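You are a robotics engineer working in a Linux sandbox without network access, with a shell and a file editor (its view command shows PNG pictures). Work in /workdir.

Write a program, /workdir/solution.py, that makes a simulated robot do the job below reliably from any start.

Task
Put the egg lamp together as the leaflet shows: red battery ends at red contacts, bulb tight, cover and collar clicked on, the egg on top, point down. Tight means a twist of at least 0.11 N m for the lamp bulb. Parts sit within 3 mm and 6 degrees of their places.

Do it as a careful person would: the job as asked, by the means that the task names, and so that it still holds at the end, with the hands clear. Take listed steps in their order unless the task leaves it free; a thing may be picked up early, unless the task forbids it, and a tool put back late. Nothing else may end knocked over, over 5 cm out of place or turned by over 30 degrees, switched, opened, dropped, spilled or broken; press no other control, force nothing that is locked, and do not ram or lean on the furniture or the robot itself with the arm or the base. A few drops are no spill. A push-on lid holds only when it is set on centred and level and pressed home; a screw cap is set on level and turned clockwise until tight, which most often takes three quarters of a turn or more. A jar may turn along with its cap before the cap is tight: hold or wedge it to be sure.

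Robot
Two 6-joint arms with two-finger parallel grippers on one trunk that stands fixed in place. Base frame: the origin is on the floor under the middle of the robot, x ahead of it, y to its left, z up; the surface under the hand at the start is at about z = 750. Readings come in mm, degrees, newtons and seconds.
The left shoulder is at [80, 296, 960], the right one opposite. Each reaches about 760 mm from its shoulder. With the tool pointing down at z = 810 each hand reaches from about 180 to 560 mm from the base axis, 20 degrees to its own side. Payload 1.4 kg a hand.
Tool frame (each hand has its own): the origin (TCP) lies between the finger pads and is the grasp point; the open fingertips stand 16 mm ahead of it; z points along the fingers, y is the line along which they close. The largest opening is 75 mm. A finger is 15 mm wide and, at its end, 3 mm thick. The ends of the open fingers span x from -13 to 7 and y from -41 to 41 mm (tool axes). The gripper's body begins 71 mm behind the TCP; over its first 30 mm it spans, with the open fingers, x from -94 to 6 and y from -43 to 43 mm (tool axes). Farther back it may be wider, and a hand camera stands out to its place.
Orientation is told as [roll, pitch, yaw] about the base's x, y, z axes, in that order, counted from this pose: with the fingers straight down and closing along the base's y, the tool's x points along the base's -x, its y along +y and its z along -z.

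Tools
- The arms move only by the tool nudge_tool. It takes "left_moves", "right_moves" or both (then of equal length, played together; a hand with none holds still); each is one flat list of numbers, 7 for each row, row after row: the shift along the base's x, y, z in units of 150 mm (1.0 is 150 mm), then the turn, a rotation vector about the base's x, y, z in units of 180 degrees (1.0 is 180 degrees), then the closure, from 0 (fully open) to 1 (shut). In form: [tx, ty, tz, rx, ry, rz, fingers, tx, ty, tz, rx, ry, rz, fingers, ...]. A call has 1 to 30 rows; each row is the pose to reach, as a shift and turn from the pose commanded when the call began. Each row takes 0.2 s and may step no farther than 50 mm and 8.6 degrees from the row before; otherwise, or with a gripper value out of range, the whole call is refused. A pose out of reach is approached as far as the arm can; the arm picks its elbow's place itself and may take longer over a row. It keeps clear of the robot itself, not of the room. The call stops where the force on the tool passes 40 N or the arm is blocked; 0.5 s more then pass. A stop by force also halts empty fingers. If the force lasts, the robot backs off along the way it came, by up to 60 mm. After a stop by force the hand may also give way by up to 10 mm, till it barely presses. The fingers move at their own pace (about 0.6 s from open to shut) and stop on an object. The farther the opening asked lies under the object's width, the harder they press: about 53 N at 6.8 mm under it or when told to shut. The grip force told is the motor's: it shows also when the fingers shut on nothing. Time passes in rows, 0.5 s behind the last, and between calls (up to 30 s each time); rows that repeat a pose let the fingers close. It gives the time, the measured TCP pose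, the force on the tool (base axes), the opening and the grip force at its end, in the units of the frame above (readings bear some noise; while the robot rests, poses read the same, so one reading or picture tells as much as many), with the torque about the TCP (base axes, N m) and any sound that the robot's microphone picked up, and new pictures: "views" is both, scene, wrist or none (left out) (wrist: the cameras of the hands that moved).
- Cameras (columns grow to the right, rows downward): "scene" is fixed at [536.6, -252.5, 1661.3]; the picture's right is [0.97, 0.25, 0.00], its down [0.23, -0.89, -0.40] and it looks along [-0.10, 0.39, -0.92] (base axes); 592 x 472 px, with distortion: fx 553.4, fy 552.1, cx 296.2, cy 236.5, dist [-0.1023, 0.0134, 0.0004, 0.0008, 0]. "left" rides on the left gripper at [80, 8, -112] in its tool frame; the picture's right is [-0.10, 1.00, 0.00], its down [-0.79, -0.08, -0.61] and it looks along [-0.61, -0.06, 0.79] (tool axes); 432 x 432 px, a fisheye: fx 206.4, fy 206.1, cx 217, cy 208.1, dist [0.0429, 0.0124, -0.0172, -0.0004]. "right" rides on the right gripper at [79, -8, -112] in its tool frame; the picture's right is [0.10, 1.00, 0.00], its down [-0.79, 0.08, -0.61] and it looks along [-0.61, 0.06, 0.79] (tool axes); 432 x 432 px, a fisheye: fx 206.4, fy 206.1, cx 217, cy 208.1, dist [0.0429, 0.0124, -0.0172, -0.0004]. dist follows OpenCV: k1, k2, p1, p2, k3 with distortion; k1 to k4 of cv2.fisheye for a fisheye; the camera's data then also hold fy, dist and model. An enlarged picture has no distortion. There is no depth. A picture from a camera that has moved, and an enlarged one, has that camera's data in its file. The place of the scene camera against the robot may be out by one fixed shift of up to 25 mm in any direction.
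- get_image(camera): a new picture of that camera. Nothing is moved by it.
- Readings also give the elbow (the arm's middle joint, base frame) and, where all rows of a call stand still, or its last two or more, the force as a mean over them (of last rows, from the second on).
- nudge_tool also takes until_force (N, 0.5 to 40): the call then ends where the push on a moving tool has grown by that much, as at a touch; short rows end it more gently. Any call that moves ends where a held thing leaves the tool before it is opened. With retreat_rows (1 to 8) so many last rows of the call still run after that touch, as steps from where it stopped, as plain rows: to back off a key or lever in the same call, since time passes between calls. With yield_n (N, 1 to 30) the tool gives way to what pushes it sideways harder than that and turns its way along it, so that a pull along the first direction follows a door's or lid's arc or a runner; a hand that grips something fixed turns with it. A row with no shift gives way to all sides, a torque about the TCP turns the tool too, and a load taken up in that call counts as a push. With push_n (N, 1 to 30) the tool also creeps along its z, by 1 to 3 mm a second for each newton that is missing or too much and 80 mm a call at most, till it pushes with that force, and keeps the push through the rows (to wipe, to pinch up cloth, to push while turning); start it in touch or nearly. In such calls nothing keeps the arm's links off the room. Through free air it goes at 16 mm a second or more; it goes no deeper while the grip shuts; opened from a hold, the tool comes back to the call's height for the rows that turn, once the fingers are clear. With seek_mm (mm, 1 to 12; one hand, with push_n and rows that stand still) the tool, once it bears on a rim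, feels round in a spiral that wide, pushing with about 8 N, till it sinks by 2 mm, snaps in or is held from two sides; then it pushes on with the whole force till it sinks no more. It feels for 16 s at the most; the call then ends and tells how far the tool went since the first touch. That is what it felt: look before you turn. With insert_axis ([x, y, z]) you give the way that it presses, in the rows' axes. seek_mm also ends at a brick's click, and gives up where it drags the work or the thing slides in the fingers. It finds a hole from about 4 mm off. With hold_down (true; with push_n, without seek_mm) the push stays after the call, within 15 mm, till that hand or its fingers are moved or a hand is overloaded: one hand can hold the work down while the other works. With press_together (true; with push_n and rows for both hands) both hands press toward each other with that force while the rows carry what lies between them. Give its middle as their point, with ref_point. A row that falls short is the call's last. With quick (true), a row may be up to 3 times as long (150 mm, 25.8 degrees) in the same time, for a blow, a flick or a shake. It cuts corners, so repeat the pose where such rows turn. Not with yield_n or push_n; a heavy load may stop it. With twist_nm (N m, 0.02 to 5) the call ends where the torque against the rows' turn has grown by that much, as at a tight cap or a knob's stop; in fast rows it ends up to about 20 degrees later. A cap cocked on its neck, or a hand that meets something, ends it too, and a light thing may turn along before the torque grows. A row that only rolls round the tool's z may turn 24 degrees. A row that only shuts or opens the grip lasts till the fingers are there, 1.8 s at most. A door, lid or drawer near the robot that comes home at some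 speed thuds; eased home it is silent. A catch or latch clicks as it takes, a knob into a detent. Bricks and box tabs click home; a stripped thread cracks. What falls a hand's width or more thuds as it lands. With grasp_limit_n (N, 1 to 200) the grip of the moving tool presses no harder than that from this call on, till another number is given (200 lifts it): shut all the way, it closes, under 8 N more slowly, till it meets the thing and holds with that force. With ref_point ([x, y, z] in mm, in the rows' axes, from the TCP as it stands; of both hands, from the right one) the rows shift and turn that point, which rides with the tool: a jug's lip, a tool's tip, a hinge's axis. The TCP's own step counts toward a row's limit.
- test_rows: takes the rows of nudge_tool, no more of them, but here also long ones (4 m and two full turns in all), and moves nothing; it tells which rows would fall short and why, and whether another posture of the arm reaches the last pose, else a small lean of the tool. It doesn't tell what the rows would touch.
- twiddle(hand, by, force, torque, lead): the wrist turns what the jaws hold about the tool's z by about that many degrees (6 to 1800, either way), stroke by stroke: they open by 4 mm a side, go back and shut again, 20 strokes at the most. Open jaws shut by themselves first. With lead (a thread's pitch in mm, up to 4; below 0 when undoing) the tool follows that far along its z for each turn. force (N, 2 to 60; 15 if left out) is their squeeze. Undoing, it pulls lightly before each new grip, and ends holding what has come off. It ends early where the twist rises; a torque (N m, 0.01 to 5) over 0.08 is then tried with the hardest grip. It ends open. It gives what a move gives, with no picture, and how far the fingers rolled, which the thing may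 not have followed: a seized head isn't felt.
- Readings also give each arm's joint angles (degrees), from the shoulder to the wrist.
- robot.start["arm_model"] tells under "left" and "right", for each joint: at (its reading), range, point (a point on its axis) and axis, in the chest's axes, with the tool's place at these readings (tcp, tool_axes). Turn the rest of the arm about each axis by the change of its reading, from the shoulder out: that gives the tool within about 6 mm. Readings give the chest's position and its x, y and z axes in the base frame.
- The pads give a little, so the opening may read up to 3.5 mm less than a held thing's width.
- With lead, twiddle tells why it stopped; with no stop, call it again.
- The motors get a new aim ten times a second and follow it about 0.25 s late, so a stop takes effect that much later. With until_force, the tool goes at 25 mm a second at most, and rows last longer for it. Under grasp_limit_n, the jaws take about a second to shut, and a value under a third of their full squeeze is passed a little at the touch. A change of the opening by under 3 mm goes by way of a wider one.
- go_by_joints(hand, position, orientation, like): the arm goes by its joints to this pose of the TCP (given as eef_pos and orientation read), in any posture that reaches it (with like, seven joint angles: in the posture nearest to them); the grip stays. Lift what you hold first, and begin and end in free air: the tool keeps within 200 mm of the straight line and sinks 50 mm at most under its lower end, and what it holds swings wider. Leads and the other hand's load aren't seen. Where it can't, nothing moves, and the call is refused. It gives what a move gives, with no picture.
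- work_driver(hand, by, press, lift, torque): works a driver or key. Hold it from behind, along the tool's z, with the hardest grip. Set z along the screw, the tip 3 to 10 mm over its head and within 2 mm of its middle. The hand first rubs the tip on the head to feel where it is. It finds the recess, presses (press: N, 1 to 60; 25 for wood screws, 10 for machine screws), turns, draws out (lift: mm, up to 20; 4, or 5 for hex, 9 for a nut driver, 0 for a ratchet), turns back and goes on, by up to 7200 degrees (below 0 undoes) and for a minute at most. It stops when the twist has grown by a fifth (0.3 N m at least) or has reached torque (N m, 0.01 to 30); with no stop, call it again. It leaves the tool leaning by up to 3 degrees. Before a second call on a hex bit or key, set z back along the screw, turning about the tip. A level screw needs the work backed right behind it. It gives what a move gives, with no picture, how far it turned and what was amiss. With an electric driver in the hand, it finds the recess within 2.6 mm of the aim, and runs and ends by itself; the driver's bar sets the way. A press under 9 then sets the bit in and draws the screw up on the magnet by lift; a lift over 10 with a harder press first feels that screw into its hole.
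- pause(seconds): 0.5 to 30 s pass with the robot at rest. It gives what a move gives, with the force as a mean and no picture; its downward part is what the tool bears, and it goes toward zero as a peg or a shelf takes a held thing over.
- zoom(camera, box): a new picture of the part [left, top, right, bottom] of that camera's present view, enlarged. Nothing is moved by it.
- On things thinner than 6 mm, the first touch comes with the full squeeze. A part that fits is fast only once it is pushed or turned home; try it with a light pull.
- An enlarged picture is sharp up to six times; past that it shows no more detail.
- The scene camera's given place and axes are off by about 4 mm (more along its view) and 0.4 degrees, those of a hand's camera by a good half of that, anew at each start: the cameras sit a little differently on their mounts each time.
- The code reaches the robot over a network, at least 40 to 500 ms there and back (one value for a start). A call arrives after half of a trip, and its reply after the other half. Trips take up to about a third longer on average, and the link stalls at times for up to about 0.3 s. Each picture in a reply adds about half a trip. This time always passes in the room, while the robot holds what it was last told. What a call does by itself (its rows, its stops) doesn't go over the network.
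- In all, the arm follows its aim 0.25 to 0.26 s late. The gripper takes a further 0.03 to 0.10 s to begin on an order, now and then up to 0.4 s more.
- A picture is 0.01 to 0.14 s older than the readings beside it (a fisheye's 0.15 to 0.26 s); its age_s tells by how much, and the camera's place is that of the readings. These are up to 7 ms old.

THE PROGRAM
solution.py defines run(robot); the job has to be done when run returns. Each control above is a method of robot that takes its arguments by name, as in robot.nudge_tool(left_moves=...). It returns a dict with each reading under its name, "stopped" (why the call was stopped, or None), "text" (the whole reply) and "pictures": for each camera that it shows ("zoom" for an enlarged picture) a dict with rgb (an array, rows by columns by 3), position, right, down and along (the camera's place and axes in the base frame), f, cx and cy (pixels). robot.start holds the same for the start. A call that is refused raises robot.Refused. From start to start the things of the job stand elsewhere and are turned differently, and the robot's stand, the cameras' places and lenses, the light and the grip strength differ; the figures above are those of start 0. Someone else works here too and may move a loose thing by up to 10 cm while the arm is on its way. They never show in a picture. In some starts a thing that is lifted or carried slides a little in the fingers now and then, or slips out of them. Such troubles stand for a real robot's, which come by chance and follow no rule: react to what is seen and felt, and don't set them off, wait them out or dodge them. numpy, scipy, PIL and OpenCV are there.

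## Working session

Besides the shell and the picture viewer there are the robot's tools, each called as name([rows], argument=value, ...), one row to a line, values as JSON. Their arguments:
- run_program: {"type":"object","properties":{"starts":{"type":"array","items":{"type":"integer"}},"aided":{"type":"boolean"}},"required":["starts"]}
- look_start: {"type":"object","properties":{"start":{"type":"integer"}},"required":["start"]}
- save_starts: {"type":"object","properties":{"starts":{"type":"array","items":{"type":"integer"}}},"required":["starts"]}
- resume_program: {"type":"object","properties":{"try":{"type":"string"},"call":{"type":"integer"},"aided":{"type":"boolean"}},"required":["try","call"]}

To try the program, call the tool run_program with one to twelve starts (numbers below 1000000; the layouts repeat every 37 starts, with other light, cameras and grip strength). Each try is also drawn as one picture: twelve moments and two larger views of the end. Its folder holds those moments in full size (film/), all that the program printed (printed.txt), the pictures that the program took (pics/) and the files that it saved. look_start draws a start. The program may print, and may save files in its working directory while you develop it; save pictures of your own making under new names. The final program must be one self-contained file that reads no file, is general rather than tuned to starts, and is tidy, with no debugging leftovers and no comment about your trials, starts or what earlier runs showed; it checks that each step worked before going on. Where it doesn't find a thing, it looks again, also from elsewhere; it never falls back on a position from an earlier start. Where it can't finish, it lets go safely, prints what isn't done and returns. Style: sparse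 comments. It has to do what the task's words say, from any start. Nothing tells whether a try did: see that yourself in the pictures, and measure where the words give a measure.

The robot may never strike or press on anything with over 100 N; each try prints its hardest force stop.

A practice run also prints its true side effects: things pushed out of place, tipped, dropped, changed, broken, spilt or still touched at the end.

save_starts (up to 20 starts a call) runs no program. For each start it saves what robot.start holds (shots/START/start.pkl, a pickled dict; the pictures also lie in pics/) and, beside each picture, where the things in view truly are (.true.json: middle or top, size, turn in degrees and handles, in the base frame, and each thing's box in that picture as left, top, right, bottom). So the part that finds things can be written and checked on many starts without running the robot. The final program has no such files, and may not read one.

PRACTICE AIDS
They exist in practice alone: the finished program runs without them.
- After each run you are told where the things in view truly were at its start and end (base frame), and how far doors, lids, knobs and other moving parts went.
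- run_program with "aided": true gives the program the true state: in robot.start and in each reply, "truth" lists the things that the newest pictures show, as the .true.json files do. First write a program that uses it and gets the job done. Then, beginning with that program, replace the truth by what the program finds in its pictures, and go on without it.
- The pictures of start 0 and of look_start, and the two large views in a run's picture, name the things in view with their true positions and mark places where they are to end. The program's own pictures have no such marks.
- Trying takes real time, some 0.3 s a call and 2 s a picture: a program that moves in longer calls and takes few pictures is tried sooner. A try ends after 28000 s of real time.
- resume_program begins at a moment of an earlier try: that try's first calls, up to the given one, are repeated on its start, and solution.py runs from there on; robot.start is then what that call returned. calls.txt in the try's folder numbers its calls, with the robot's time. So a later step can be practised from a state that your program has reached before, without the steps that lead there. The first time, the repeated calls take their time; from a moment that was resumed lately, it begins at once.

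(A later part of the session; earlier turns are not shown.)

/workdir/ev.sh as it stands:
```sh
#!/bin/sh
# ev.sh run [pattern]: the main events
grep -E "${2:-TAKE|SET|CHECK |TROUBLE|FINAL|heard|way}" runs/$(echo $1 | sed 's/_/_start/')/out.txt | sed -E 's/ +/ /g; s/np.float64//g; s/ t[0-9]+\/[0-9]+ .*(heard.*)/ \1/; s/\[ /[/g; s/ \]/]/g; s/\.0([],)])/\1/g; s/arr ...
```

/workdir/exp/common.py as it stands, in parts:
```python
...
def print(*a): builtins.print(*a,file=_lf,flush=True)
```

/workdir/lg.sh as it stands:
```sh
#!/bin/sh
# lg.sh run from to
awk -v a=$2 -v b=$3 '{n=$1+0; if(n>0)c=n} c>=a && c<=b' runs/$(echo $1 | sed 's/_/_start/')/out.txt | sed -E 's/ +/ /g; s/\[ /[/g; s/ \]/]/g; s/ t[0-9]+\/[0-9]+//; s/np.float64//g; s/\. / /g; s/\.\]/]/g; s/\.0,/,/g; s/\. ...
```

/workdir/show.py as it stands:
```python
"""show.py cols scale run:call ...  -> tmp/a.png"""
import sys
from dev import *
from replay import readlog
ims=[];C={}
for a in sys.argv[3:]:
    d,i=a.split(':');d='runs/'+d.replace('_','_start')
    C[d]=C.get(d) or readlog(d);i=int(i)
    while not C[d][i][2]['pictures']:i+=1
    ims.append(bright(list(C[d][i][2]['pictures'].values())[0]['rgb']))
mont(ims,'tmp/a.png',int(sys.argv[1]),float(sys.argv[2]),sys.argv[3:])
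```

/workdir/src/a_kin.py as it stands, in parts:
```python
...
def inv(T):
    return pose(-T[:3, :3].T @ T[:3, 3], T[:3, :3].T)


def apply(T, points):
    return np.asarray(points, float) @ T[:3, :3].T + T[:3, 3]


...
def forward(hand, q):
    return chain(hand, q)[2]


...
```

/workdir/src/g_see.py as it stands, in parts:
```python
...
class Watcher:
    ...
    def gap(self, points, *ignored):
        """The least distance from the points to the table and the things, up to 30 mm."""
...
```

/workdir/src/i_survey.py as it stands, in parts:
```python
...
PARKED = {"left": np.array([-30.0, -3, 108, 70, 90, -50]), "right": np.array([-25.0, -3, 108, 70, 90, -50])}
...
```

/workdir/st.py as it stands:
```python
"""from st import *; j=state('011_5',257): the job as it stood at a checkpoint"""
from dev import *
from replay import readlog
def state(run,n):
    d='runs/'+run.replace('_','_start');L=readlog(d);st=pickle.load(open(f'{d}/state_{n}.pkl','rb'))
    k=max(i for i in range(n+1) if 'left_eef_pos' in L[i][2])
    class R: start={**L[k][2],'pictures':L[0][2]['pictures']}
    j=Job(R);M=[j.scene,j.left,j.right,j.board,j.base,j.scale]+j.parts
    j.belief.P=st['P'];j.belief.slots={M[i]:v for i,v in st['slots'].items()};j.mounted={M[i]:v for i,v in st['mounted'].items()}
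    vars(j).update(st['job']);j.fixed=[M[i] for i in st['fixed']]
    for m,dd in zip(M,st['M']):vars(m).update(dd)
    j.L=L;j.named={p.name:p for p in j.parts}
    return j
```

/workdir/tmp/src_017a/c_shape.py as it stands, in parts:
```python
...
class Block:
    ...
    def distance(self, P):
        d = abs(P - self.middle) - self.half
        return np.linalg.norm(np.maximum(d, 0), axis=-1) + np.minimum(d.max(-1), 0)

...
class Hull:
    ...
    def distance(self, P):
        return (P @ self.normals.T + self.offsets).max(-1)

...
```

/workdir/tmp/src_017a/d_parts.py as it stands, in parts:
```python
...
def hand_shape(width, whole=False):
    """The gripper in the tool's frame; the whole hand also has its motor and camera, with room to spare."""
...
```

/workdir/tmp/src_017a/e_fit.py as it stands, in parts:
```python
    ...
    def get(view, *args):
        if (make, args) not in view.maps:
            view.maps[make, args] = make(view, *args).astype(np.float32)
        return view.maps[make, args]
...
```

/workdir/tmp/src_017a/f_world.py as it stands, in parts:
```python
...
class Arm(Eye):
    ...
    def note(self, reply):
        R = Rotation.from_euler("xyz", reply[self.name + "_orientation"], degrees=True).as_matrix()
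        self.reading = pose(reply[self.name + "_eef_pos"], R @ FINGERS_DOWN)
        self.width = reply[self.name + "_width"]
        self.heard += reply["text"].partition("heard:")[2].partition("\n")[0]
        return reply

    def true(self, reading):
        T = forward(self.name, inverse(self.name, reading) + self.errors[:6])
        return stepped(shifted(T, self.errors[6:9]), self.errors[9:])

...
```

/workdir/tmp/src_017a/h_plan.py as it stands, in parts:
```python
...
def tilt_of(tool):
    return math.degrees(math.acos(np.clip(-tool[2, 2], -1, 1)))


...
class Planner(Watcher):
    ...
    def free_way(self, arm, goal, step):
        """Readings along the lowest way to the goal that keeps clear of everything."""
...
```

run_program(starts=[50,39,42,46,47,52,53,54,56,74,82,86], aided=true)

```text
start 50: the program ran to its end; ended at 828 s after 321 calls; force stops 0; side effects: none; picture: runs/017_start50/film.png
truly, at the start (base frame, mm): egg lamp base middle [598.0, 13.0, 774.0], turned 164.0 degrees; battery middle [290.0, 204.0, 774.0], turned -44.0 degrees; battery middle [331.0, 248.0, 774.0], turned -44.0 degrees; lamp chimney middle [580.0, 254.0, 797.0], turned -1.0 degrees; lens middle [374.0, 378.0, 766.0], turned 166.0 degrees; white duck egg middle [418.0, 107.0, 790.0], turned -43.0 degrees; battery cover middle [472.0, 317.0, 784.0], turned 37.0 degrees; lamp bulb middle [356.0, 151.0, 784.0], turned -44.0 degrees; rubber collar middle [483.0, 176.0, 769.0], turned -44.0 degrees; lamp parts board middle [429.0, 235.0, 765.0], turned -43.0 degrees
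truly, at the end (base frame, mm): egg lamp base middle [487.0, -40.0, 774.0], turned 142.0 degrees; battery middle [506.0, -84.0, 793.0], turned -38.0 degrees; battery middle [532.0, -49.0, 793.0], turned 142.0 degrees; lamp chimney middle [454.0, -15.0, 817.0], turned -39.0 degrees; lens middle [454.0, -16.0, 856.0], turned 6.0 degrees; white duck egg middle [454.0, -15.0, 897.0], turned -67.0 degrees; battery cover middle [520.0, -66.0, 804.0], turned -38.0 degrees; lamp bulb middle [454.0, -14.0, 808.0], turned 123.0 degrees; rubber collar middle [454.0, -15.0, 868.0], turned -83.0 degrees; lamp parts board middle [429.0, 234.0, 765.0], turned -43.0 degrees
truly, parts that move: timer dial turns from 0 (shut) to 355 (open) degrees: 0 at the start, 0 to 0 on the way, 0 at the end; kitchen scale tare button slides from 0 (shut) to 2 (open) mm: -0 at the start, -0 to -0 on the way, -0 at the end

start 39: the program ran to its end; ended at 690 s after 297 calls; force stops 0; side effects: none; picture: runs/017_start39/film.png
truly, at the start (base frame, mm): egg lamp base middle [540.0, -84.0, 774.0], turned 56.0 degrees; battery middle [269.0, 98.0, 774.0], turned -44.0 degrees; battery middle [310.0, 141.0, 774.0], turned -44.0 degrees; lamp chimney middle [405.0, 287.0, 797.0], turned -91.0 degrees; lens middle [458.0, 163.0, 769.0], turned 112.0 degrees; white duck egg middle [383.0, -56.0, 789.0], turned 161.0 degrees; battery cover middle [319.0, 224.0, 783.0], turned -129.0 degrees; lamp bulb middle [372.0, 28.0, 784.0], turned 149.0 degrees; rubber collar middle [471.0, 48.0, 769.0], turned 115.0 degrees; lamp parts board middle [408.0, 127.0, 765.0], turned -44.0 degrees
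truly, at the end (base frame, mm): egg lamp base middle [500.0, -135.0, 774.0], turned 116.0 degrees; battery middle [499.0, -184.0, 793.0], turned -64.0 degrees; battery middle [538.0, -164.0, 793.0], turned 116.0 degrees; lamp chimney middle [482.0, -98.0, 817.0], turned -125.0 degrees; lens middle [482.0, -99.0, 856.0], turned 76.0 degrees; white duck egg middle [482.0, -98.0, 897.0], turned 152.0 degrees; battery cover middle [518.0, -173.0, 804.0], turned -64.0 degrees; lamp bulb middle [482.0, -98.0, 808.0], turned -46.0 degrees; rubber collar middle [482.0, -98.0, 868.0], turned 99.0 degrees; lamp parts board middle [408.0, 127.0, 765.0], turned -44.0 degrees; wide aluminium pot middle [151.0, 840.0, 838.0], turned -45.0 degrees
truly, parts that move: kitchen scale tare button slides from 0 (shut) to 2 (open) mm: -0 at the start, -0 to -0 on the way, -0 at the end; timer dial turns from 0 (shut) to 355 (open) degrees: 0 at the start, 0 to 0 on the way, 0 at the end

start 42: the program ran to its end; ended at 719 s after 305 calls; force stops 0; side effects: none; picture: runs/017_start42/film.png
truly, at the start (base frame, mm): egg lamp base middle [652.0, -77.0, 774.0], turned 128.0 degrees; battery middle [314.0, 67.0, 774.0], turned -34.0 degrees; battery middle [347.0, 117.0, 774.0], turned -34.0 degrees; lamp chimney middle [508.0, 169.0, 797.0], turned 62.0 degrees; lens middle [451.0, 101.0, 769.0], turned 143.0 degrees; white duck egg middle [434.0, -78.0, 781.0], turned 107.0 degrees; battery cover middle [343.0, 227.0, 782.0], turned -91.0 degrees; lamp bulb middle [412.0, 39.0, 784.0], turned 38.0 degrees; rubber collar middle [550.0, 69.0, 769.0], turned -31.0 degrees; lamp parts board middle [446.0, 120.0, 765.0], turned -34.0 degrees
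truly, at the end (base frame, mm): egg lamp base middle [525.0, -147.0, 774.0], turned 135.0 degrees; lamp chimney middle [496.0, -118.0, 817.0], turned 12.0 degrees; lens middle [495.0, -118.0, 856.0], turned 124.0 degrees; white duck egg middle [495.0, -118.0, 897.0], turned 100.0 degrees; battery cover middle [554.0, -177.0, 804.0], turned 135.0 degrees; rubber collar middle [496.0, -118.0, 868.0], turned -20.0 degrees; boiled egg middle [200.0, 689.0, 851.0], turned -171.0 degrees; boiled egg middle [255.0, 706.0, 847.0], turned 60.0 degrees; partly peeled egg middle [229.0, 807.0, 884.0], turned 32.0 degrees; wide aluminium pot middle [186.0, 805.0, 838.0], turned -45.0 degrees; speckled boiled egg middle [289.0, 850.0, 860.0], turned 127.0 degrees; lamp parts board middle [446.0, 120.0, 765.0], turned -34.0 degrees
truly, parts that move: timer dial turns from 0 (shut) to 355 (open) degrees: 0 at the start, 0 to 0 on the way, 0 at the end; kitchen scale tare button slides from 0 (shut) to 2 (open) mm: -0 at the start, -0 to -0 on the way, -0 at the end

start 46: the program ran to its end; ended at 689 s after 305 calls; force stops 0; side effects: none; picture: runs/017_start46/film.png
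truly, at the start (base frame, mm): egg lamp base middle [682.0, -30.0, 774.0], turned 18.0 degrees; battery middle [313.0, 81.0, 774.0], turned -37.0 degrees; battery middle [348.0, 130.0, 774.0], turned -37.0 degrees; lamp chimney middle [551.0, 182.0, 797.0], turned 49.0 degrees; lens middle [424.0, 149.0, 769.0], turned -113.0 degrees; white duck egg middle [436.0, -53.0, 789.0], turned 57.0 degrees; battery cover middle [351.0, 237.0, 782.0], turned 33.0 degrees; lamp bulb middle [405.0, 0.0, 784.0], turned 30.0 degrees; rubber collar middle [508.0, 47.0, 769.0], turned -108.0 degrees; lamp parts board middle [447.0, 128.0, 765.0], turned -37.0 degrees
truly, at the end (base frame, mm): egg lamp base middle [531.0, -162.0, 774.0], turned 123.0 degrees; battery middle [535.0, -210.0, 793.0], turned -57.0 degrees; battery middle [573.0, -185.0, 793.0], turned 123.0 degrees; lamp chimney middle [507.0, -127.0, 817.0], turned 4.0 degrees; lens middle [507.0, -127.0, 856.0], turned -126.0 degrees; white duck egg middle [507.0, -127.0, 897.0], turned 25.0 degrees; battery cover middle [554.0, -197.0, 804.0], turned -57.0 degrees; lamp bulb middle [508.0, -127.0, 808.0], turned -160.0 degrees; rubber collar middle [507.0, -127.0, 868.0], turned -116.0 degrees; boiled egg middle [200.0, 689.0, 851.0], turned -171.0 degrees; boiled egg middle [155.0, 692.0, 860.0], turned -56.0 degrees; boiled egg middle [181.0, 728.0, 857.0], turned -151.0 degrees; boiled egg middle [225.0, 738.0, 857.0], turned 115.0 degrees; boiled egg middle [140.0, 746.0, 850.0], turned -52.0 degrees; boiled egg middle [61.0, 710.0, 848.0], turned 171.0 degrees; boiled egg middle [178.0, 770.0, 848.0], turned 10.0 degrees
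truly, parts that move: timer dial turns from 0 (shut) to 355 (open) degrees: 0 at the start, 0 to 0 on the way, 0 at the end; kitchen scale tare button slides from 0 (shut) to 2 (open) mm: -0 at the start, -0 to -0 on the way, -0 at the end

start 47: the program ran to its end; ended at 801 s after 327 calls; force stops 0; side effects: none; picture: runs/017_start47/film.png
truly, at the start (base frame, mm): egg lamp base middle [668.0, -84.0, 774.0], turned -134.0 degrees; battery middle [318.0, 113.0, 774.0], turned -59.0 degrees; battery middle [370.0, 144.0, 774.0], turned -59.0 degrees; lamp chimney middle [574.0, 79.0, 797.0], turned -59.0 degrees; lens middle [517.0, 120.0, 769.0], turned -149.0 degrees; white duck egg middle [412.0, -55.0, 789.0], turned 138.0 degrees; battery cover middle [405.0, 252.0, 781.0], turned -26.0 degrees; lamp bulb middle [319.0, 46.0, 784.0], turned -156.0 degrees; rubber collar middle [496.0, 33.0, 769.0], turned -59.0 degrees; lamp parts board middle [460.0, 105.0, 765.0], turned -59.0 degrees
truly, at the end (base frame, mm): egg lamp base middle [541.0, -165.0, 774.0], turned 134.0 degrees; battery middle [585.0, -179.0, 793.0], turned 134.0 degrees; battery middle [555.0, -210.0, 793.0], turned -45.0 degrees; lamp chimney middle [512.0, -135.0, 817.0], turned -74.0 degrees; lens middle [511.0, -135.0, 856.0], turned -160.0 degrees; white duck egg middle [512.0, -135.0, 897.0], turned 119.0 degrees; battery cover middle [570.0, -195.0, 804.0], turned -45.0 degrees; lamp bulb middle [512.0, -135.0, 808.0], turned -10.0 degrees; rubber collar middle [512.0, -135.0, 868.0], turned -59.0 degrees; partly peeled egg middle [229.0, 807.0, 884.0], turned 32.0 degrees; wide aluminium pot middle [186.0, 805.0, 838.0], turned -45.0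 degrees; speckled boiled egg middle [289.0, 850.0, 860.0], turned 127.0 degrees
truly, parts that move: timer dial turns from 0 (shut) to 355 (open) degrees: 0 at the start, 0 to 0 on the way, 0 at the end; kitchen scale tare button slides from 0 (shut) to 2 (open) mm: -0 at the start, -0 to -0 on the way, -0 at the end

start 52: the program ran to its end; ended at 764 s after 330 calls; force stops 0; side effects: none; picture: runs/017_start52/film.png
truly, at the start (base frame, mm): egg lamp base middle [591.0, -92.0, 774.0], turned 47.0 degrees; battery middle [301.0, 29.0, 774.0], turned -41.0 degrees; battery middle [340.0, 74.0, 774.0], turned -41.0 degrees; lamp chimney middle [580.0, 99.0, 797.0], turned 55.0 degrees; lens middle [515.0, 148.0, 769.0], turned -9.0 degrees; white duck egg middle [433.0, -63.0, 790.0], turned -41.0 degrees; battery cover middle [374.0, 223.0, 781.0], turned 85.0 degrees; lamp bulb middle [344.0, -50.0, 784.0], turned -161.0 degrees; rubber collar middle [491.0, 65.0, 769.0], turned -35.0 degrees; lamp parts board middle [438.0, 65.0, 765.0], turned -41.0 degrees
truly, at the end (base frame, mm): egg lamp base middle [501.0, -209.0, 774.0], turned 131.0 degrees; battery middle [545.0, -225.0, 793.0], turned 131.0 degrees; lamp chimney middle [472.0, -178.0, 817.0], turned 29.0 degrees; lens middle [472.0, -178.0, 856.0], turned -16.0 degrees; white duck egg middle [472.0, -178.0, 897.0], turned -64.0 degrees; battery cover middle [528.0, -241.0, 804.0], turned -49.0 degrees; lamp bulb middle [473.0, -178.0, 808.0], turned -13.0 degrees; rubber collar middle [472.0, -178.0, 868.0], turned -45.0 degrees; partly peeled egg middle [194.0, 772.0, 884.0], turned 32.0 degrees; wide aluminium pot middle [151.0, 769.0, 838.0],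 turned -45.0 degrees; speckled boiled egg middle [254.0, 814.0, 860.0], turned 127.0 degrees
truly, parts that move: kitchen scale tare button slides from 0 (shut) to 2 (open) mm: -0 at the start, -0 to -0 on the way, -0 at the end; timer dial turns from 0 (shut) to 355 (open) degrees: 0 at the start, 0 to 0 on the way, 0 at the end

start 53: the program ran to its end; ended at 700 s after 299 calls; force stops 0; side effects: none; picture: runs/017_start53/film.png
truly, at the start (base frame, mm): egg lamp base middle [602.0, -1.0, 774.0], turned 71.0 degrees; battery middle [283.0, 144.0, 774.0], turned -36.0 degrees; battery middle [319.0, 193.0, 774.0], turned -36.0 degrees; lamp chimney middle [541.0, 235.0, 797.0], turned 177.0 degrees; lens middle [473.0, 286.0, 769.0], turned 139.0 degrees; white duck egg middle [422.0, 64.0, 790.0], turned -36.0 degrees; battery cover middle [363.0, 358.0, 782.0], turned 122.0 degrees; lamp bulb middle [331.0, 88.0, 784.0], turned 4.0 degrees; rubber collar middle [479.0, 140.0, 769.0], turned -36.0 degrees; lamp parts board middle [417.0, 192.0, 765.0], turned -36.0 degrees
truly, at the end (base frame, mm): egg lamp base middle [517.0, -69.0, 774.0], turned 134.0 degrees; battery middle [531.0, -115.0, 793.0], turned -46.0 degrees; battery middle [561.0, -84.0, 793.0], turned 134.0 degrees; lamp chimney middle [488.0, -39.0, 817.0], turned 135.0 degrees; lens middle [488.0, -40.0, 856.0], turned 86.0 degrees; white duck egg middle [488.0, -39.0, 897.0], turned -73.0 degrees; battery cover middle [546.0, -99.0, 804.0], turned 134.0 degrees; lamp bulb middle [488.0, -39.0, 808.0], turned 159.0 degrees; rubber collar middle [488.0, -39.0, 868.0], turned -81.0 degrees; lamp parts board middle [417.0, 192.0, 765.0], turned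 -36.0 degrees
truly, parts that move: timer dial turns from 0 (shut) to 355 (open) degrees: 0 at the start, 0 to 0 on the way, 0 at the end; kitchen scale tare button slides from 0 (shut) to 2 (open) mm: -0 at the start, -0 to -0 on the way, -0 at the end

start 54: the program ran to its end; ended at 663 s after 297 calls; force stops 0; side effects: none; picture: runs/017_start54/film.png
truly, at the start (base frame, mm): egg lamp base middle [679.0, -50.0, 774.0], turned 162.0 degrees; battery middle [288.0, 77.0, 774.0], turned -48.0 degrees; battery middle [333.0, 117.0, 774.0], turned -48.0 degrees; lamp chimney middle [553.0, 107.0, 797.0], turned -164.0 degrees; lens middle [465.0, 145.0, 769.0], turned 95.0 degrees; white duck egg middle [410.0, -79.0, 789.0], turned -98.0 degrees; battery cover middle [382.0, 268.0, 781.0], turned 177.0 degrees; lamp bulb middle [350.0, 18.0, 784.0], turned -48.0 degrees; rubber collar middle [440.0, 45.0, 769.0], turned 105.0 degrees; lamp parts board middle [429.0, 95.0, 765.0], turned -48.0 degrees
truly, at the end (base frame, mm): egg lamp base middle [537.0, -153.0, 774.0], turned 139.0 degrees; battery middle [554.0, -197.0, 793.0], turned -41.0 degrees; battery middle [582.0, -163.0, 793.0], turned 139.0 degrees; lamp chimney middle [506.0, -126.0, 817.0], turned 149.0 degrees; lens middle [505.0, -126.0, 856.0], turned 74.0 degrees; white duck egg middle [506.0, -126.0, 897.0], turned -125.0 degrees; battery cover middle [568.0, -181.0, 804.0], turned 138.0 degrees; lamp bulb middle [505.0, -125.0, 808.0], turned 104.0 degrees; rubber collar middle [506.0, -126.0, 868.0], turned 104.0 degrees; partly peeled egg middle [230.0, 807.0, 884.0], turned 32.0 degrees; wide aluminium pot middle [186.0, 804.0, 838.0],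 turned -45.0 degrees; speckled boiled egg middle [290.0, 850.0, 860.0], turned 127.0 degrees; lamp parts board middle [429.0, 95.0, 765.0], turned -48.0 degrees
truly, parts that move: timer dial turns from 0 (shut) to 355 (open) degrees: 0 at the start, 0 to 0 on the way, 0 at the end; kitchen scale tare button slides from 0 (shut) to 2 (open) mm: -0 at the start, -0 to -0 on the way, -0 at the end

start 56: the program ran to its end; ended at 679 s after 247 calls; force stops 0; side effects: candler egg on the floor; picture: runs/017_start56/film.png
truly, at the start (base frame, mm): egg lamp base middle [608.0, -44.0, 774.0], turned 166.0 degrees; battery middle [249.0, 72.0, 774.0], turned -45.0 degrees; battery middle [292.0, 115.0, 774.0], turned -45.0 degrees; lamp chimney middle [523.0, 91.0, 797.0], turned 179.0 degrees; lens middle [381.0, 121.0, 769.0], turned 94.0 degrees; white duck egg middle [371.0, -89.0, 789.0], turned 42.0 degrees; battery cover middle [328.0, 232.0, 783.0], turned -99.0 degrees; lamp bulb middle [330.0, 31.0, 784.0], turned -123.0 degrees; rubber collar middle [442.0, 39.0, 769.0], turned -45.0 degrees; lamp parts board middle [389.0, 99.0, 765.0], turned -45.0 degrees; egg lamp leaflet middle [656.0, 270.0, 883.0], turned -57.0 degrees
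truly, at the end (base frame, mm): egg lamp base middle [492.0, -177.0, 774.0], turned 138.0 degrees; battery middle [509.0, -221.0, 793.0], turned -42.0 degrees; battery middle [537.0, -187.0, 793.0], turned 138.0 degrees; lamp chimney middle [523.0, 91.0, 797.0], turned 179.0 degrees; lens middle [381.0, 121.0, 769.0], turned 94.0 degrees; white duck egg middle [179.0, -57.0, 68.0], turned -23.0 degrees; battery cover middle [523.0, -205.0, 804.0], turned 139.0 degrees; lamp bulb middle [330.0, 31.0, 784.0], turned -123.0 degrees; rubber collar middle [442.0, 39.0, 769.0], turned -45.0 degrees; partly peeled egg middle [159.0, 807.0, 884.0], turned 32.0 degrees; wide aluminium pot middle [116.0, 804.0, 838.0], turned -45.0 degrees; lamp parts board middle [389.0, 99.0, 765.0], turned -45.0 degrees; egg lamp leaflet middle [656.0, 270.0, 883.0], turned -57.0 degrees
truly, parts that move: timer dial turns from 0 (shut) to 355 (open) degrees: 0 at the start, 0 to 0 on the way, 0 at the end; kitchen scale tare button slides from 0 (shut) to 2 (open) mm: -0 at the start, -0 to -0 on the way, -0 at the end
FAILED the egg is not to be found

start 74: the program ran to its end; ended at 714 s after 339 calls; force stops 0; side effects: none; picture: runs/017_start74/film.png
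truly, at the start (base frame, mm): egg lamp base middle [619.0, -14.0, 774.0], turned 12.0 degrees; battery middle [261.0, 97.0, 774.0], turned -43.0 degrees; battery middle [302.0, 141.0, 774.0], turned -43.0 degrees; lamp chimney middle [482.0, 169.0, 797.0], turned 32.0 degrees; lens middle [406.0, 205.0, 769.0], turned -117.0 degrees; white duck egg middle [365.0, -34.0, 789.0], turned 70.0 degrees; battery cover middle [325.0, 260.0, 781.0], turned -49.0 degrees; lamp bulb middle [355.0, 58.0, 784.0], turned 56.0 degrees; rubber collar middle [455.0, 70.0, 769.0], turned -43.0 degrees; lamp parts board middle [400.0, 128.0, 765.0], turned -43.0 degrees
truly, at the end (base frame, mm): egg lamp base middle [454.0, -119.0, 774.0], turned 41.0 degrees; battery middle [437.0, -162.0, 793.0], turned 40.0 degrees; battery middle [406.0, -130.0, 793.0], turned -139.0 degrees; lamp chimney middle [486.0, -91.0, 817.0], turned -3.0 degrees; lens middle [487.0, -92.0, 856.0], turned -145.0 degrees; white duck egg middle [486.0, -91.0, 897.0], turned 49.0 degrees; battery cover middle [422.0, -146.0, 804.0], turned -139.0 degrees; lamp bulb middle [486.0, -91.0, 808.0], turned -149.0 degrees; rubber collar middle [486.0, -91.0, 868.0], turned -27.0 degrees; wide aluminium pot middle [116.0, 804.0, 838.0], turned -45.0 degrees; lamp parts board middle [400.0, 128.0, 765.0], turned -43.0 degrees
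truly, parts that move: kitchen scale tare button slides from 0 (shut) to 2 (open) mm: -0 at the start, -0 to -0 on the way, -0 at the end; timer dial turns from 0 (shut) to 355 (open) degrees: 0 at the start, 0 to 0 on the way, 0 at the end

start 82: the program ran to its end; ended at 858 s after 362 calls; force stops 0; side effects: none; picture: runs/017_start82/film.png
truly, at the start (base frame, mm): egg lamp base middle [695.0, -25.0, 774.0], turned -19.0 degrees; battery middle [299.0, 57.0, 774.0], turned -43.0 degrees; battery middle [340.0, 101.0, 774.0], turned -43.0 degrees; lamp chimney middle [520.0, 122.0, 797.0], turned -102.0 degrees; lens middle [427.0, 71.0, 769.0], turned -43.0 degrees; white duck egg middle [431.0, -80.0, 789.0], turned -43.0 degrees; battery cover middle [386.0, 185.0, 784.0], turned -98.0 degrees; lamp bulb middle [342.0, -11.0, 784.0], turned -163.0 degrees; rubber collar middle [493.0, 31.0, 769.0], turned -43.0 degrees; lamp parts board middle [437.0, 89.0, 765.0], turned -43.0 degrees
truly, at the end (base frame, mm): egg lamp base middle [538.0, -164.0, 774.0], turned 141.0 degrees; battery middle [557.0, -207.0, 793.0], turned -39.0 degrees; battery middle [584.0, -172.0, 793.0], turned 141.0 degrees; lamp chimney middle [506.0, -138.0, 817.0], turned -137.0 degrees; lens middle [506.0, -139.0, 856.0], turned -67.0 degrees; white duck egg middle [505.0, -138.0, 897.0], turned -60.0 degrees; battery cover middle [570.0, -191.0, 804.0], turned 141.0 degrees; lamp bulb middle [505.0, -138.0, 808.0], turned -7.0 degrees; rubber collar middle [506.0, -138.0, 868.0], turned -63.0 degrees; wide aluminium pot middle [186.0, 804.0, 838.0], turned -45.0 degrees
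truly, parts that move: timer dial turns from 0 (shut) to 355 (open) degrees: 0 at the start, 0 to 0 on the way, 0 at the end; kitchen scale tare button slides from 0 (shut) to 2 (open) mm: -0 at the start, -0 to -0 on the way, -0 at the end

start 86: the program ran to its end; ended at 879 s after 356 calls; force stops 0; side effects: none; picture: runs/017_start86/film.png
truly, at the start (base frame, mm): egg lamp base middle [708.0, -8.0, 774.0], turned 35.0 degrees; battery middle [355.0, 108.0, 774.0], turned -45.0 degrees; battery middle [398.0, 150.0, 774.0], turned -45.0 degrees; lamp chimney middle [583.0, 147.0, 797.0], turned -50.0 degrees; lens middle [484.0, 117.0, 769.0], turned -45.0 degrees; white duck egg middle [525.0, 2.0, 789.0], turned -124.0 degrees; battery cover middle [346.0, 309.0, 776.0], turned 124.0 degrees; lamp bulb middle [438.0, 67.0, 784.0], turned -10.0 degrees; rubber collar middle [548.0, 74.0, 769.0], turned -45.0 degrees; lamp parts board middle [495.0, 135.0, 765.0], turned -45.0 degrees
truly, at the end (base frame, mm): egg lamp base middle [551.0, -137.0, 774.0], turned 120.0 degrees; battery middle [553.0, -186.0, 793.0], turned -60.0 degrees; battery middle [589.0, -162.0, 793.0], turned 120.0 degrees; lamp chimney middle [530.0, -100.0, 817.0], turned -73.0 degrees; lens middle [530.0, -100.0, 856.0], turned -66.0 degrees; white duck egg middle [530.0, -100.0, 897.0], turned -137.0 degrees; battery cover middle [571.0, -174.0, 804.0], turned 119.0 degrees; lamp bulb middle [530.0, -101.0, 808.0], turned 130.0 degrees; rubber collar middle [530.0, -100.0, 868.0], turned -43.0 degrees; boiled egg middle [236.0, 725.0, 851.0], turned -171.0 degrees; boiled egg middle [290.0, 742.0, 847.0], turned 60.0 degrees; partly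 peeled egg middle [265.0, 843.0, 884.0], turned 32.0 degrees; wide aluminium pot middle [222.0, 840.0, 838.0], turned -45.0 degrees; speckled boiled egg middle [325.0, 885.0, 860.0], turned 127.0 degrees
truly, parts that move: timer dial turns from 0 (shut) to 355 (open) degrees: 0 at the start, 0 to 0 on the way, 0 at the end; kitchen scale tare button slides from 0 (shut) to 2 (open) mm: -0 at the start, -0 to -0 on the way, -0 at the end
```

```bash
cd /workdir; grep -c . tmp/mc1.txt; grep FAILED tmp/mc1.txt; for s in 50 39 42 46 47 52 53 54 56 74 82 86; do echo == $s; ./ev.sh 017_$s "TROUBLE|RUB|REFIND|thud|pop"; done
```

```text
55
46 [485. 169.] eggr:0>0 basr:4 basr:1 basr:2 basr:2 batr:1>1 batr:5 FAILED there is no place to leave the battery t213
56 [465. 132.] basr:2 basr:1 batr:1>1 batr:2>2 covl:0>0 covr:1 FAILED there is no place to leave the cover t11
== 50
 292 RUB collar 4 True 2
== 39
== 42
 229 TROUBLE stopped in row 13 (right hand): the held thing left the tool; the commanded pose is now the measured one
 235 REFIND lens nofit |err [20.8 -32.5 111.6] tilt 0.3 true [449, 100, 783] t0 y144.0
 259 RUB lens 4 True 1
== 46
== 47
== 52
 57 TROUBLE the battery does not lie as expected
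 85 TROUBLE the battery does not lie as expected
 95 TROUBLE stopped in row 8 (right hand): the held thing left the tool; the commanded pose is now the measured one
 100 REFIND battery nofit |err [0.1 8.2 27.7] tilt 91.5 true [301, 29, 774] t11 y-41.0
 110 TROUBLE the battery does not lie as expected
 302 RUB collar 4 True 1
== 53
== 54
== 56
 105 RUB cover 6 False 8
117 heard: thud
 118 REFIND egg [0.85, 0.82, 0.81] d[1.7 1.6 -0.1 0. -0. 0.6] |err [191.6 -32.3 721.3] tilt 2.5 true [179, -57, 68] t76 y-23.0
 133 TROUBLE the egg is not to be found
 135 REFIND egg nofit |err [191.6 -32.3 721.3] tilt 2.5 true [179, -57, 68] t76 y-23.0
 151 TROUBLE the egg is not to be found
 154 REFIND egg nofit |err [191.6 -32.3 721.3] tilt 2.5 true [179, -57, 68] t76 y-23.0
 170 TROUBLE the egg is not to be found
 172 REFIND egg nofit |err [191.6 -32.3 721.3] tilt 2.5 true [179, -57, 68] t76 y-23.0
 188 TROUBLE the egg is not to be found
 191 REFIND egg nofit |err [191.6 -32.3 721.3] tilt 2.5 true [179, -57, 68] t76 y-23.0
 209 TROUBLE the egg is not to be found
 212 REFIND egg nofit |err [191.6 -32.3 721.3] tilt 2.5 true [179, -57, 68] t76 y-23.0
 228 TROUBLE the egg is not to be found
 230 REFIND egg nofit |err [191.6 -32.3 721.3] tilt 2.5 true [179, -57, 68] t76 y-23.0
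== 74
 51 TROUBLE the battery does not lie as expected
 286 RUB lens 4 True 1
 312 RUB collar 4 True 5
== 82
 105 TROUBLE stopped in row 9 (right hand): the held thing left the tool; the commanded pose is now the measured one
 110 REFIND battery nofit |err [5.3 0.2 64.8] tilt 91.1 true [299, 57, 799] t11 y-43.0
 334 RUB collar 4 True 2
== 86
```

```bash
cd /workdir; ./ev.sh 017_56 "TAKE|SET|stock|TROUBLE|way|heard|CHECKP" | head -40
```

```text
CHECKPOINT survey 24
 way 4.2 (([490. , -161.9]), 166, 136)
 way 5.6 (([500. , -181.9]), 166, 136)
 24 TAKE base right 47 cost 1.1 lean 25 tilt 25 65
 way 3.8 (([491. , -160.7]), 138, 138)
CHECKPOINT base 34
 36 stock [0.74, 0.72, 0.81, 0.84, 0.82, 0.85, 0.81, 0.52, 0.77]
 36 TAKE battery right 26 cost 1.5 lean 80 tilt 10 44
 52 SET battery at [-43.5 22.8 42.4] want [-42. 22. 43.]
CHECKPOINT battery 56
 58 stock [0.72, 0.72, 0.85, 0.82, 0.84, 0.81, 0.52, 0.77]
 58 TAKE battery right 26 cost 0.3 lean 80 tilt 10 44
 75 SET battery at [-41.8 -21.8 42.5] want [-42. -22. 43.]
CHECKPOINT battery 78
 80 stock [0.72, 0.71, 0.82, 0.84, 0.81, 0.52, 0.77]
 80 TAKE cover right 40.6 cost 2.4 lean 40 tilt 37 59
112 heard: snap
 112 SET cover at [-41.5 1.7 54.7] want [-42. 0. 54.5]
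CHECKPOINT cover 116
117 heard: thud
 133 TROUBLE the egg is not to be found
 151 TROUBLE the egg is not to be found
 170 TROUBLE the egg is not to be found
 188 TROUBLE the egg is not to be found
 209 TROUBLE the egg is not to be found
 228 TROUBLE the egg is not to be found
```

```bash
cd /workdir; ./lg.sh 017_56 78 119 230; ./py show.py 4 0.8 017_56:80 017_56:91 017_56:93 017_56:107 017_56:109 017_56:116 017_56:118 017_56:120
```

```text
 78 sight right base True [0.83, 0.83, 0.83] d[-0.5 1.8 0.4 -0.1 0.1 0.2] |err [-1.6 1 0.5] tilt 0.0 true [492, -177, 774] t0 y138.0
 78 sight right battery True [0.77, 0.77, 0.55] d[0.2 1 0.9 -1.8 -2 -0.1] |err [-1.7 0.4 0.3] tilt 92.8 true [538, -187, 793] t13 y138.0
 78 CHECK battery [-41.3 -22.7 43.3] [57.2 0.1 -2.8] TRUE [([-42.8, 20.7, 43], 4, -180.0), ([-40.9, -23.3, 43], 13, 0.0)]
CHECKPOINT battery 78
79 r 18 at [296.9 -436.2 978.3] q [-25 -3 108 70 90 -49] lag [1.2 -0.5 0.7 -0.1 -0 -0.5] F [1.2, -0.9, 0.2] w 33.1 0.0 
 80 stock [0.72, 0.71, 0.82, 0.84, 0.81, 0.52, 0.77]
 80 TAKE cover right 40.6 cost 2.4 lean 40 tilt 37 59
82 r 30 at [340.3 214.7 831.9] q [63 52 68 24 84 -17] lag [0.8 0.3 1.6 -0.3 -0.3 0.1] F [-1.2, -1.5, -0.9] w 59.4 0.0 
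 83 sight right cover True [0.69, 0.69, 0.68] d[-1.9 4.1 6.1 3.9 -0.8 -0.1] |err [-1.3 2.5 6.7] tilt 5.4 true [328, 232, 783] t7 y-99.0
84 r 8 at [342.6 229.8 817.9] q [63 54 70 16 83 -16] lag [1.6 -0.3 1.7 -0 -0.3 0.3] F [-0.7, -1.4, 0.3] w 59.4 0.1 
 85 sight right cover True [0.65, 0.65, 0.65] d[-2.3 1.7 0.3 0.3 -0.1 0.1] |err [-3.4 4.1 7] tilt 5.5 true [328, 232, 783] t7 y-99.0
86 r 1 at [340.7 230.8 818.1] q [63 54 70 16 83 -16] lag [1.9 -0.8 1.6 -0.3 -0.1 0.3] F [0.3, -1.8, 1.4] w 59.4 0.0 
87 r 1 at [339.9 231.5 817.8] q [63 54 70 16 83 -15] lag [1.1 -0 1.3 -0.1 -0 0] F [-0.8, -1.8, -0.7] w 43.1 59.6 {'grasp_limit_n': 200} 
88 r 6 at [339.3 231.6 846.3] q [63 51 68 21 83 -15] lag [0.5 0.1 -2.1 -0.2 0.1 0.2] F [0, -1.1, -0.8] w 43.1 59.7 
 89 load True [0.8, 0.63] d[-0.2 -0.8 1.2 -3.4 0.8 -0.6] in hand [12.3 0.1 24.7] [-39.3 -0.5 -41.7] |err [-3.5 3.4 7.9] tilt 5.7 true [329, 232, 811] t6 y-99.0
91 r 40 at [534.2 -195.6 866.6] q [22 33 93 31 129 57] lag [-1.9 0 -0.3 0.1 0.4 0.7] F [-0.9, 0, 0] w 43.1 59.6 
 92 load True [0.86] d[0.1 -0.2 -0.3 -0.7 -0.5 -0.2] in hand [12.4 -0.1 25] [-38.7 -0.3 -42.3] |err [-0.6 -2.2 -0.6] tilt 0.7 true [522, -202, 840] t0 y140.0
 92 sight right base True [0.79, 0.79, 0.51] d[1.2 -3 -0.7 -0.1 0.2 -0.6] |err [-0.3 -1.5 0.5] tilt 0.0 true [492, -177, 774] t0 y138.0
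93 r 3 at [536 -197.8 860.3] q [22 34 93 31 129 57] lag [-1.4 0.5 0 -0.4 0 0.2] F [-0.1, -0.1, -0.3] w 43.1 59.2 
 94 load True [0.86] d[-0.1 -0 0.1 -0.2 0 -0.4] in hand [12.4 -0.2 25] [-38.6 -0.1 -42.4] |err [-1.1 -1.6 0.2] tilt 0.7 true [524, -205, 833] t1 y139.0
 94 sight right base True [0.77, 0.77, 0.47] d[-0 -0.5 -0.2 -0 0.1 -0.1] |err [-0.2 -1.9 0.5] tilt 0.0 true [492, -177, 774] t0 y138.0
95 r 1 at [537.1 -199 860] q [21 34 93 30 128 57] lag [-0.6 -0.1 1.7 -0.1 0.1 -0.2] F [-0.3, 0.1, 0.5] w 43.1 59.4 
96 r 4 at [537 -199.7 851.6] q [21 35 94 28 128 57] lag [-0.7 -0.8 3.4 -0.1 -0.1 -0.1] F [-1.2, 0.6, 4.4] w 43.1 59.4 
97 r 7 at [544 -203.2 841.1] q [21 36 95 24 130 56] lag [6.1 -4.3 12.1 -1.5 -1.9 -0.6] F [-1.4, -1.5, 11.5] w 43.1 59.0 
98 r 13 at [542.5 -201.3 836.9] q [21 37 95 24 130 57] lag [6.8 -3.6 7.8 -0.9 -1.9 -0.6] F [0.2, -0.4, 4] w 43.1 59.5 
99 r 11 at [543.4 -203.7 836.9] q [21 37 95 24 129 57] lag [4.3 -2.4 7.8 -0.5 -1.4 -0.8] F [-2, 1.5, 7.1] w 43.1 59.2 
100 r 11 at [543 -200.5 837] q [21 37 94 25 130 57] lag [5.2 -4.8 7.9 -1.3 -1.4 -0.6] F [0.3, -1, 4.6] w 43.1 59.4 
101 r 11 at [542.5 -203.8 836.8] q [21 36 96 23 130 57] lag [6.5 -1.9 7.7 -0.7 -2.2 -0.9] F [0.4, 1.7, 6.8] w 43.1 59.7 
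102 r 11 at [543.6 -201.9 836.8] q [21 37 94 25 130 57] lag [2.5 -5 7.7 -1 -1 -0.6] F [-2.9, -0.3, 8] w 43.1 59.7 
103 r 11 at [541.8 -201.4 836.9] q [21 36 96 23 130 57] lag [8.2 -2.5 7.8 -1 -2.3 -0.7] F [0.6, -0.7, 4] w 43.1 59.1 
104 r 11 at [543.7 -204.2 836.9] q [21 37 94 25 129 57] lag [2 -3 7.7 -0.8 -1 -0.8] F [-4.4, -0.7, 8.2] w 43.1 59.0 
105 r 11 at [542.1 -199.8 837.2] q [22 37 95 24 131 57] lag [6.8 -5.2 8.1 -1.5 -2 -0.6] F [2.3, -2.4, 1.4] w 43.1 59.8 
 105 RUB cover 6 False 8
106 r 8 at [540.1 -200.9 866] q [21 34 92 31 129 57] lag [2.5 -2 -1.2 -0.4 -0.5 -0.5] F [0.7, 0.1, -1.2] w 43.1 59.4 
 107 load True [0.84, 0.44] d[-4.2 3.4 1.5 10.7 12.6 0.6] in hand [15.4 -0.4 20.2] [-49 0.3 -29.7] |err [-1 -0.2 1.4] tilt 15.8 true [524, -206, 839] t16 y138.0
 107 sight right base True [0.76, 0.76, 0.51] d[-0.2 1.8 0.6 0.1 0.2 0.3] |err [-0.2 -0.2 0.5] tilt 0.0 true [492, -177, 774] t0 y138.0
108 r 7 at [535.8 -194.9 856] q [27 33 104 11 143 54] lag [-0.6 0.9 -1.2 0.5 0.3 0.3] F [1.2, 0.3, -1.6] w 43.1 59.5 
 109 load True [0.84] d[0 -0.1 -0 -0.3 -0.4 0.3] in hand [15.4 -0.4 20.2] [-48.8 0.3 -30.1] |err [-2.3 -0.6 1.9] tilt 0.1 true [526, -204, 830] t1 y139.0
 109 sight right base True [0.79, 0.79, 0.53] d[-1.4 0.2 1.1 0.1 0.1 -0.1] |err [-0.9 0.2 0.5] tilt 0.0 true [492, -177, 774] t0 y138.0
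110 r 1 at [536 -194.8 855.7] q [27 33 104 12 143 55] lag [0.1 0.8 0.5 0.1 0.1 0.4] F [-1.3, -1.6, 0.2] w 43.1 59.6 
111 r 4 at [535.4 -195.9 846.2] q [26 34 105 10 143 55] lag [-0.6 -0.4 1 0.1 0.3 0.2] F [0.1, -0.5, -0.1] w 43.1 59.4 
112 r 7 at [534.6 -196.5 828.4] q [27 36 106 7 143 55] lag [-1.4 -0.9 2.2 -0.2 0.4 0.2] F [-7.9, -1.3, 7.7] w 43.1 59.1 heard: snap
 112 SET cover at [-41.5 1.7 54.7] want [-42 0 54.5]
113 r 3 at [534.3 -196.4 829] q [27 36 106 7 144 55] lag [-0.3 0.1 0.6 -0 -0.1 -0.2] F [-2.8, -0.9, 2.9] w 43.1 59.3 
114 r 1 at [534.1 -196.4 828.8] q [27 36 106 7 144 55] lag [-0.5 0.1 0.4 -0 -0.1 -0.1] F [0.5, 0.4, 0.9] w 58.8 0.1 
115 r 5 at [518.8 -181.3 838.7] q [29 34 106 13 144 59] lag [0.2 1.1 -2.9 0.1 0.4 0.3] F [0.2, -0.6, -1.5] w 58.8 0.0 
 116 sight right base True [0.93] d[-0.1 0.3 0.8 0.1 0 -0.2] |err [-0.8 0.5 0.5] tilt 0.0 true [492, -177, 774] t0 y138.0
 116 sight right cover True [0.77, 0.77, 0.77] d[1.4 0.8 -0.6 0.1 -0.6 0.3] |err [-1.4 -0 0.7] tilt 0.2 true [523, -205, 804] t0 y139.0
 116 CHECK cover [-41.8 0.3 54.7] [0.3 0 57.3] TRUE [([-41.8, 0.1, 54], 0, 1.0)]
CHECKPOINT cover 116
117 r 21 at [297.3 -436.1 974.3] q [-25 -3 108 70 90 -49] lag [1.3 -0.3 -0.8 -0.4 -0.1 -0.3] F [1.4, -0.2, 0.1] w 58.8 0.1 heard: thud
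 118 REFIND egg [0.85, 0.82, 0.81] d[1.7 1.6 -0.1 0 -0 0.6] |err [191.6 -32.3 721.3] tilt 2.5 true [179, -57, 68] t76 y-23.0
119 r 18 at [409.9 -76.9 917.4] q [31 38 67 74 91 30] lag [-0.1 1.8 1.4 0.5 -0.2 0.4] F [-0.8, -0.5, -0.1] w 58.8 0.1 
```

View /workdir/tmp/a.png

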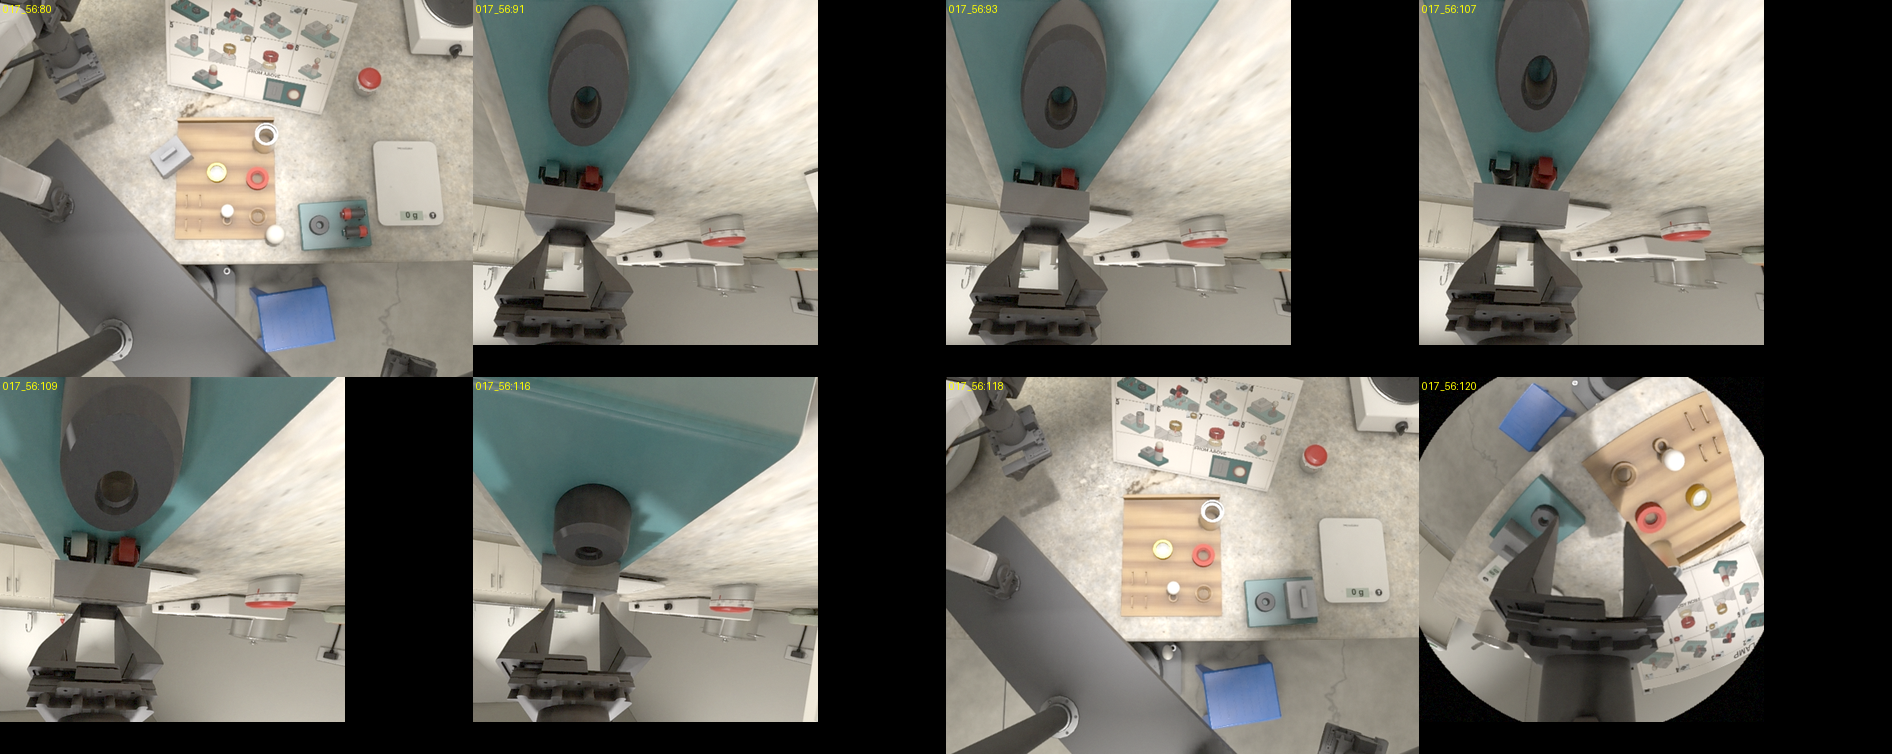

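```bash
cd /workdir; cat > t14.py <<'EOF'
from st import *
j=state('017_56',116);L=j.L;egg=j.named['egg'];a=j.right
for i in (91,97,105,108,112,114,115):
    a.note(L[i][2]);S=hand_shape(59,True).skin;d=egg.shape.distance(apply(inv(egg.T)@a.T,S));print(i,round(tilt_of(a.T)),d.min().round(1),S[d.argmin()],j.gap(apply(a.T,S),j.named['cover']))
a.note(L[115][2])
for P in j.free_way(a,a.true(forward('right',PARKED['right'])),38)[:12]:
    T=a.true(P);d=egg.shape.distance(apply(inv(egg.T)@T,S));print(T[:3,3],d.min().round(1),S[d.argmin()])
for i in range(80,120):
    t=[t for t in L[i][2].get('truth') or [] if 'duck' in t['name']]
    if t and L[i][2]['pictures']:print(i,t[0]['centre'])
EOF
./py t14.py; cat tmp/mc1.txt | cut -c1-200 | awk 'length>140'
```

```text
91 43 46.0 [116.   -6.8 -93. ] 30.0
97 45 28.9 [ 116.   -20.4 -104.8] 18.424718514709888
105 45 24.0 [ 116.   -20.4 -104.8] 14.321774640457367
108 58 6.1 [ 116.   -20.4 -128.4] 6.103277807866851
112 58 -13.2 [ 116.    -6.8 -140.2] -13.20362404707371
114 58 -12.9 [ 116.    -6.8 -140.2] -12.850572506573902
115 58 -13.8 [ 116.    -6.8 -116.6] -13.825688260259247
[ 518.58 -182.58  841.09] -12.7 [ 116.    -6.8 -116.6]
[ 517.02 -191.06  843.07] -9.2 [ 116.    -6.8 -116.6]
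[ 513.23 -207.87  847.28] 0.7 [ 116.    20.4 -116.6]
[ 505.91 -232.61  854.23] 21.0 [ 116.    34.  -104.8]
[ 496.8  -256.59  861.85] 54.1 [ 116.    34.  -104.8]
[ 486.07 -279.63  870.03] 91.1 [ 116.    34.  -104.8]
[ 473.91 -301.56  878.68] 128.8 [116.  34. -93.]
[ 460.48 -322.24  887.66] 166.6 [116.  34. -93.]
[ 445.98 -341.53  896.86] 199.5 [ 10.  54. -62.]
[ 430.56 -359.3   906.17] 220.0 [ 10.  54. -62.]
[ 414.41 -375.44  915.47] 241.3 [ 10.  54. -62.]
[ 397.71 -389.84  924.69] 261.6 [  6.   52.4 -47. ]
80 [371.0, -89.0, 789.0]
83 [371.0, -89.0, 789.0]
85 [371.0, -89.0, 789.0]
89 [371.0, -89.0, 789.0]
92 [371.0, -89.0, 789.0]
94 [371.0, -89.0, 789.0]
107 [371.0, -89.0, 789.0]
109 [371.0, -89.0, 789.0]
116 [217.0, -131.0, 616.0]
118 [179.0, -57.0, 68.0]
```

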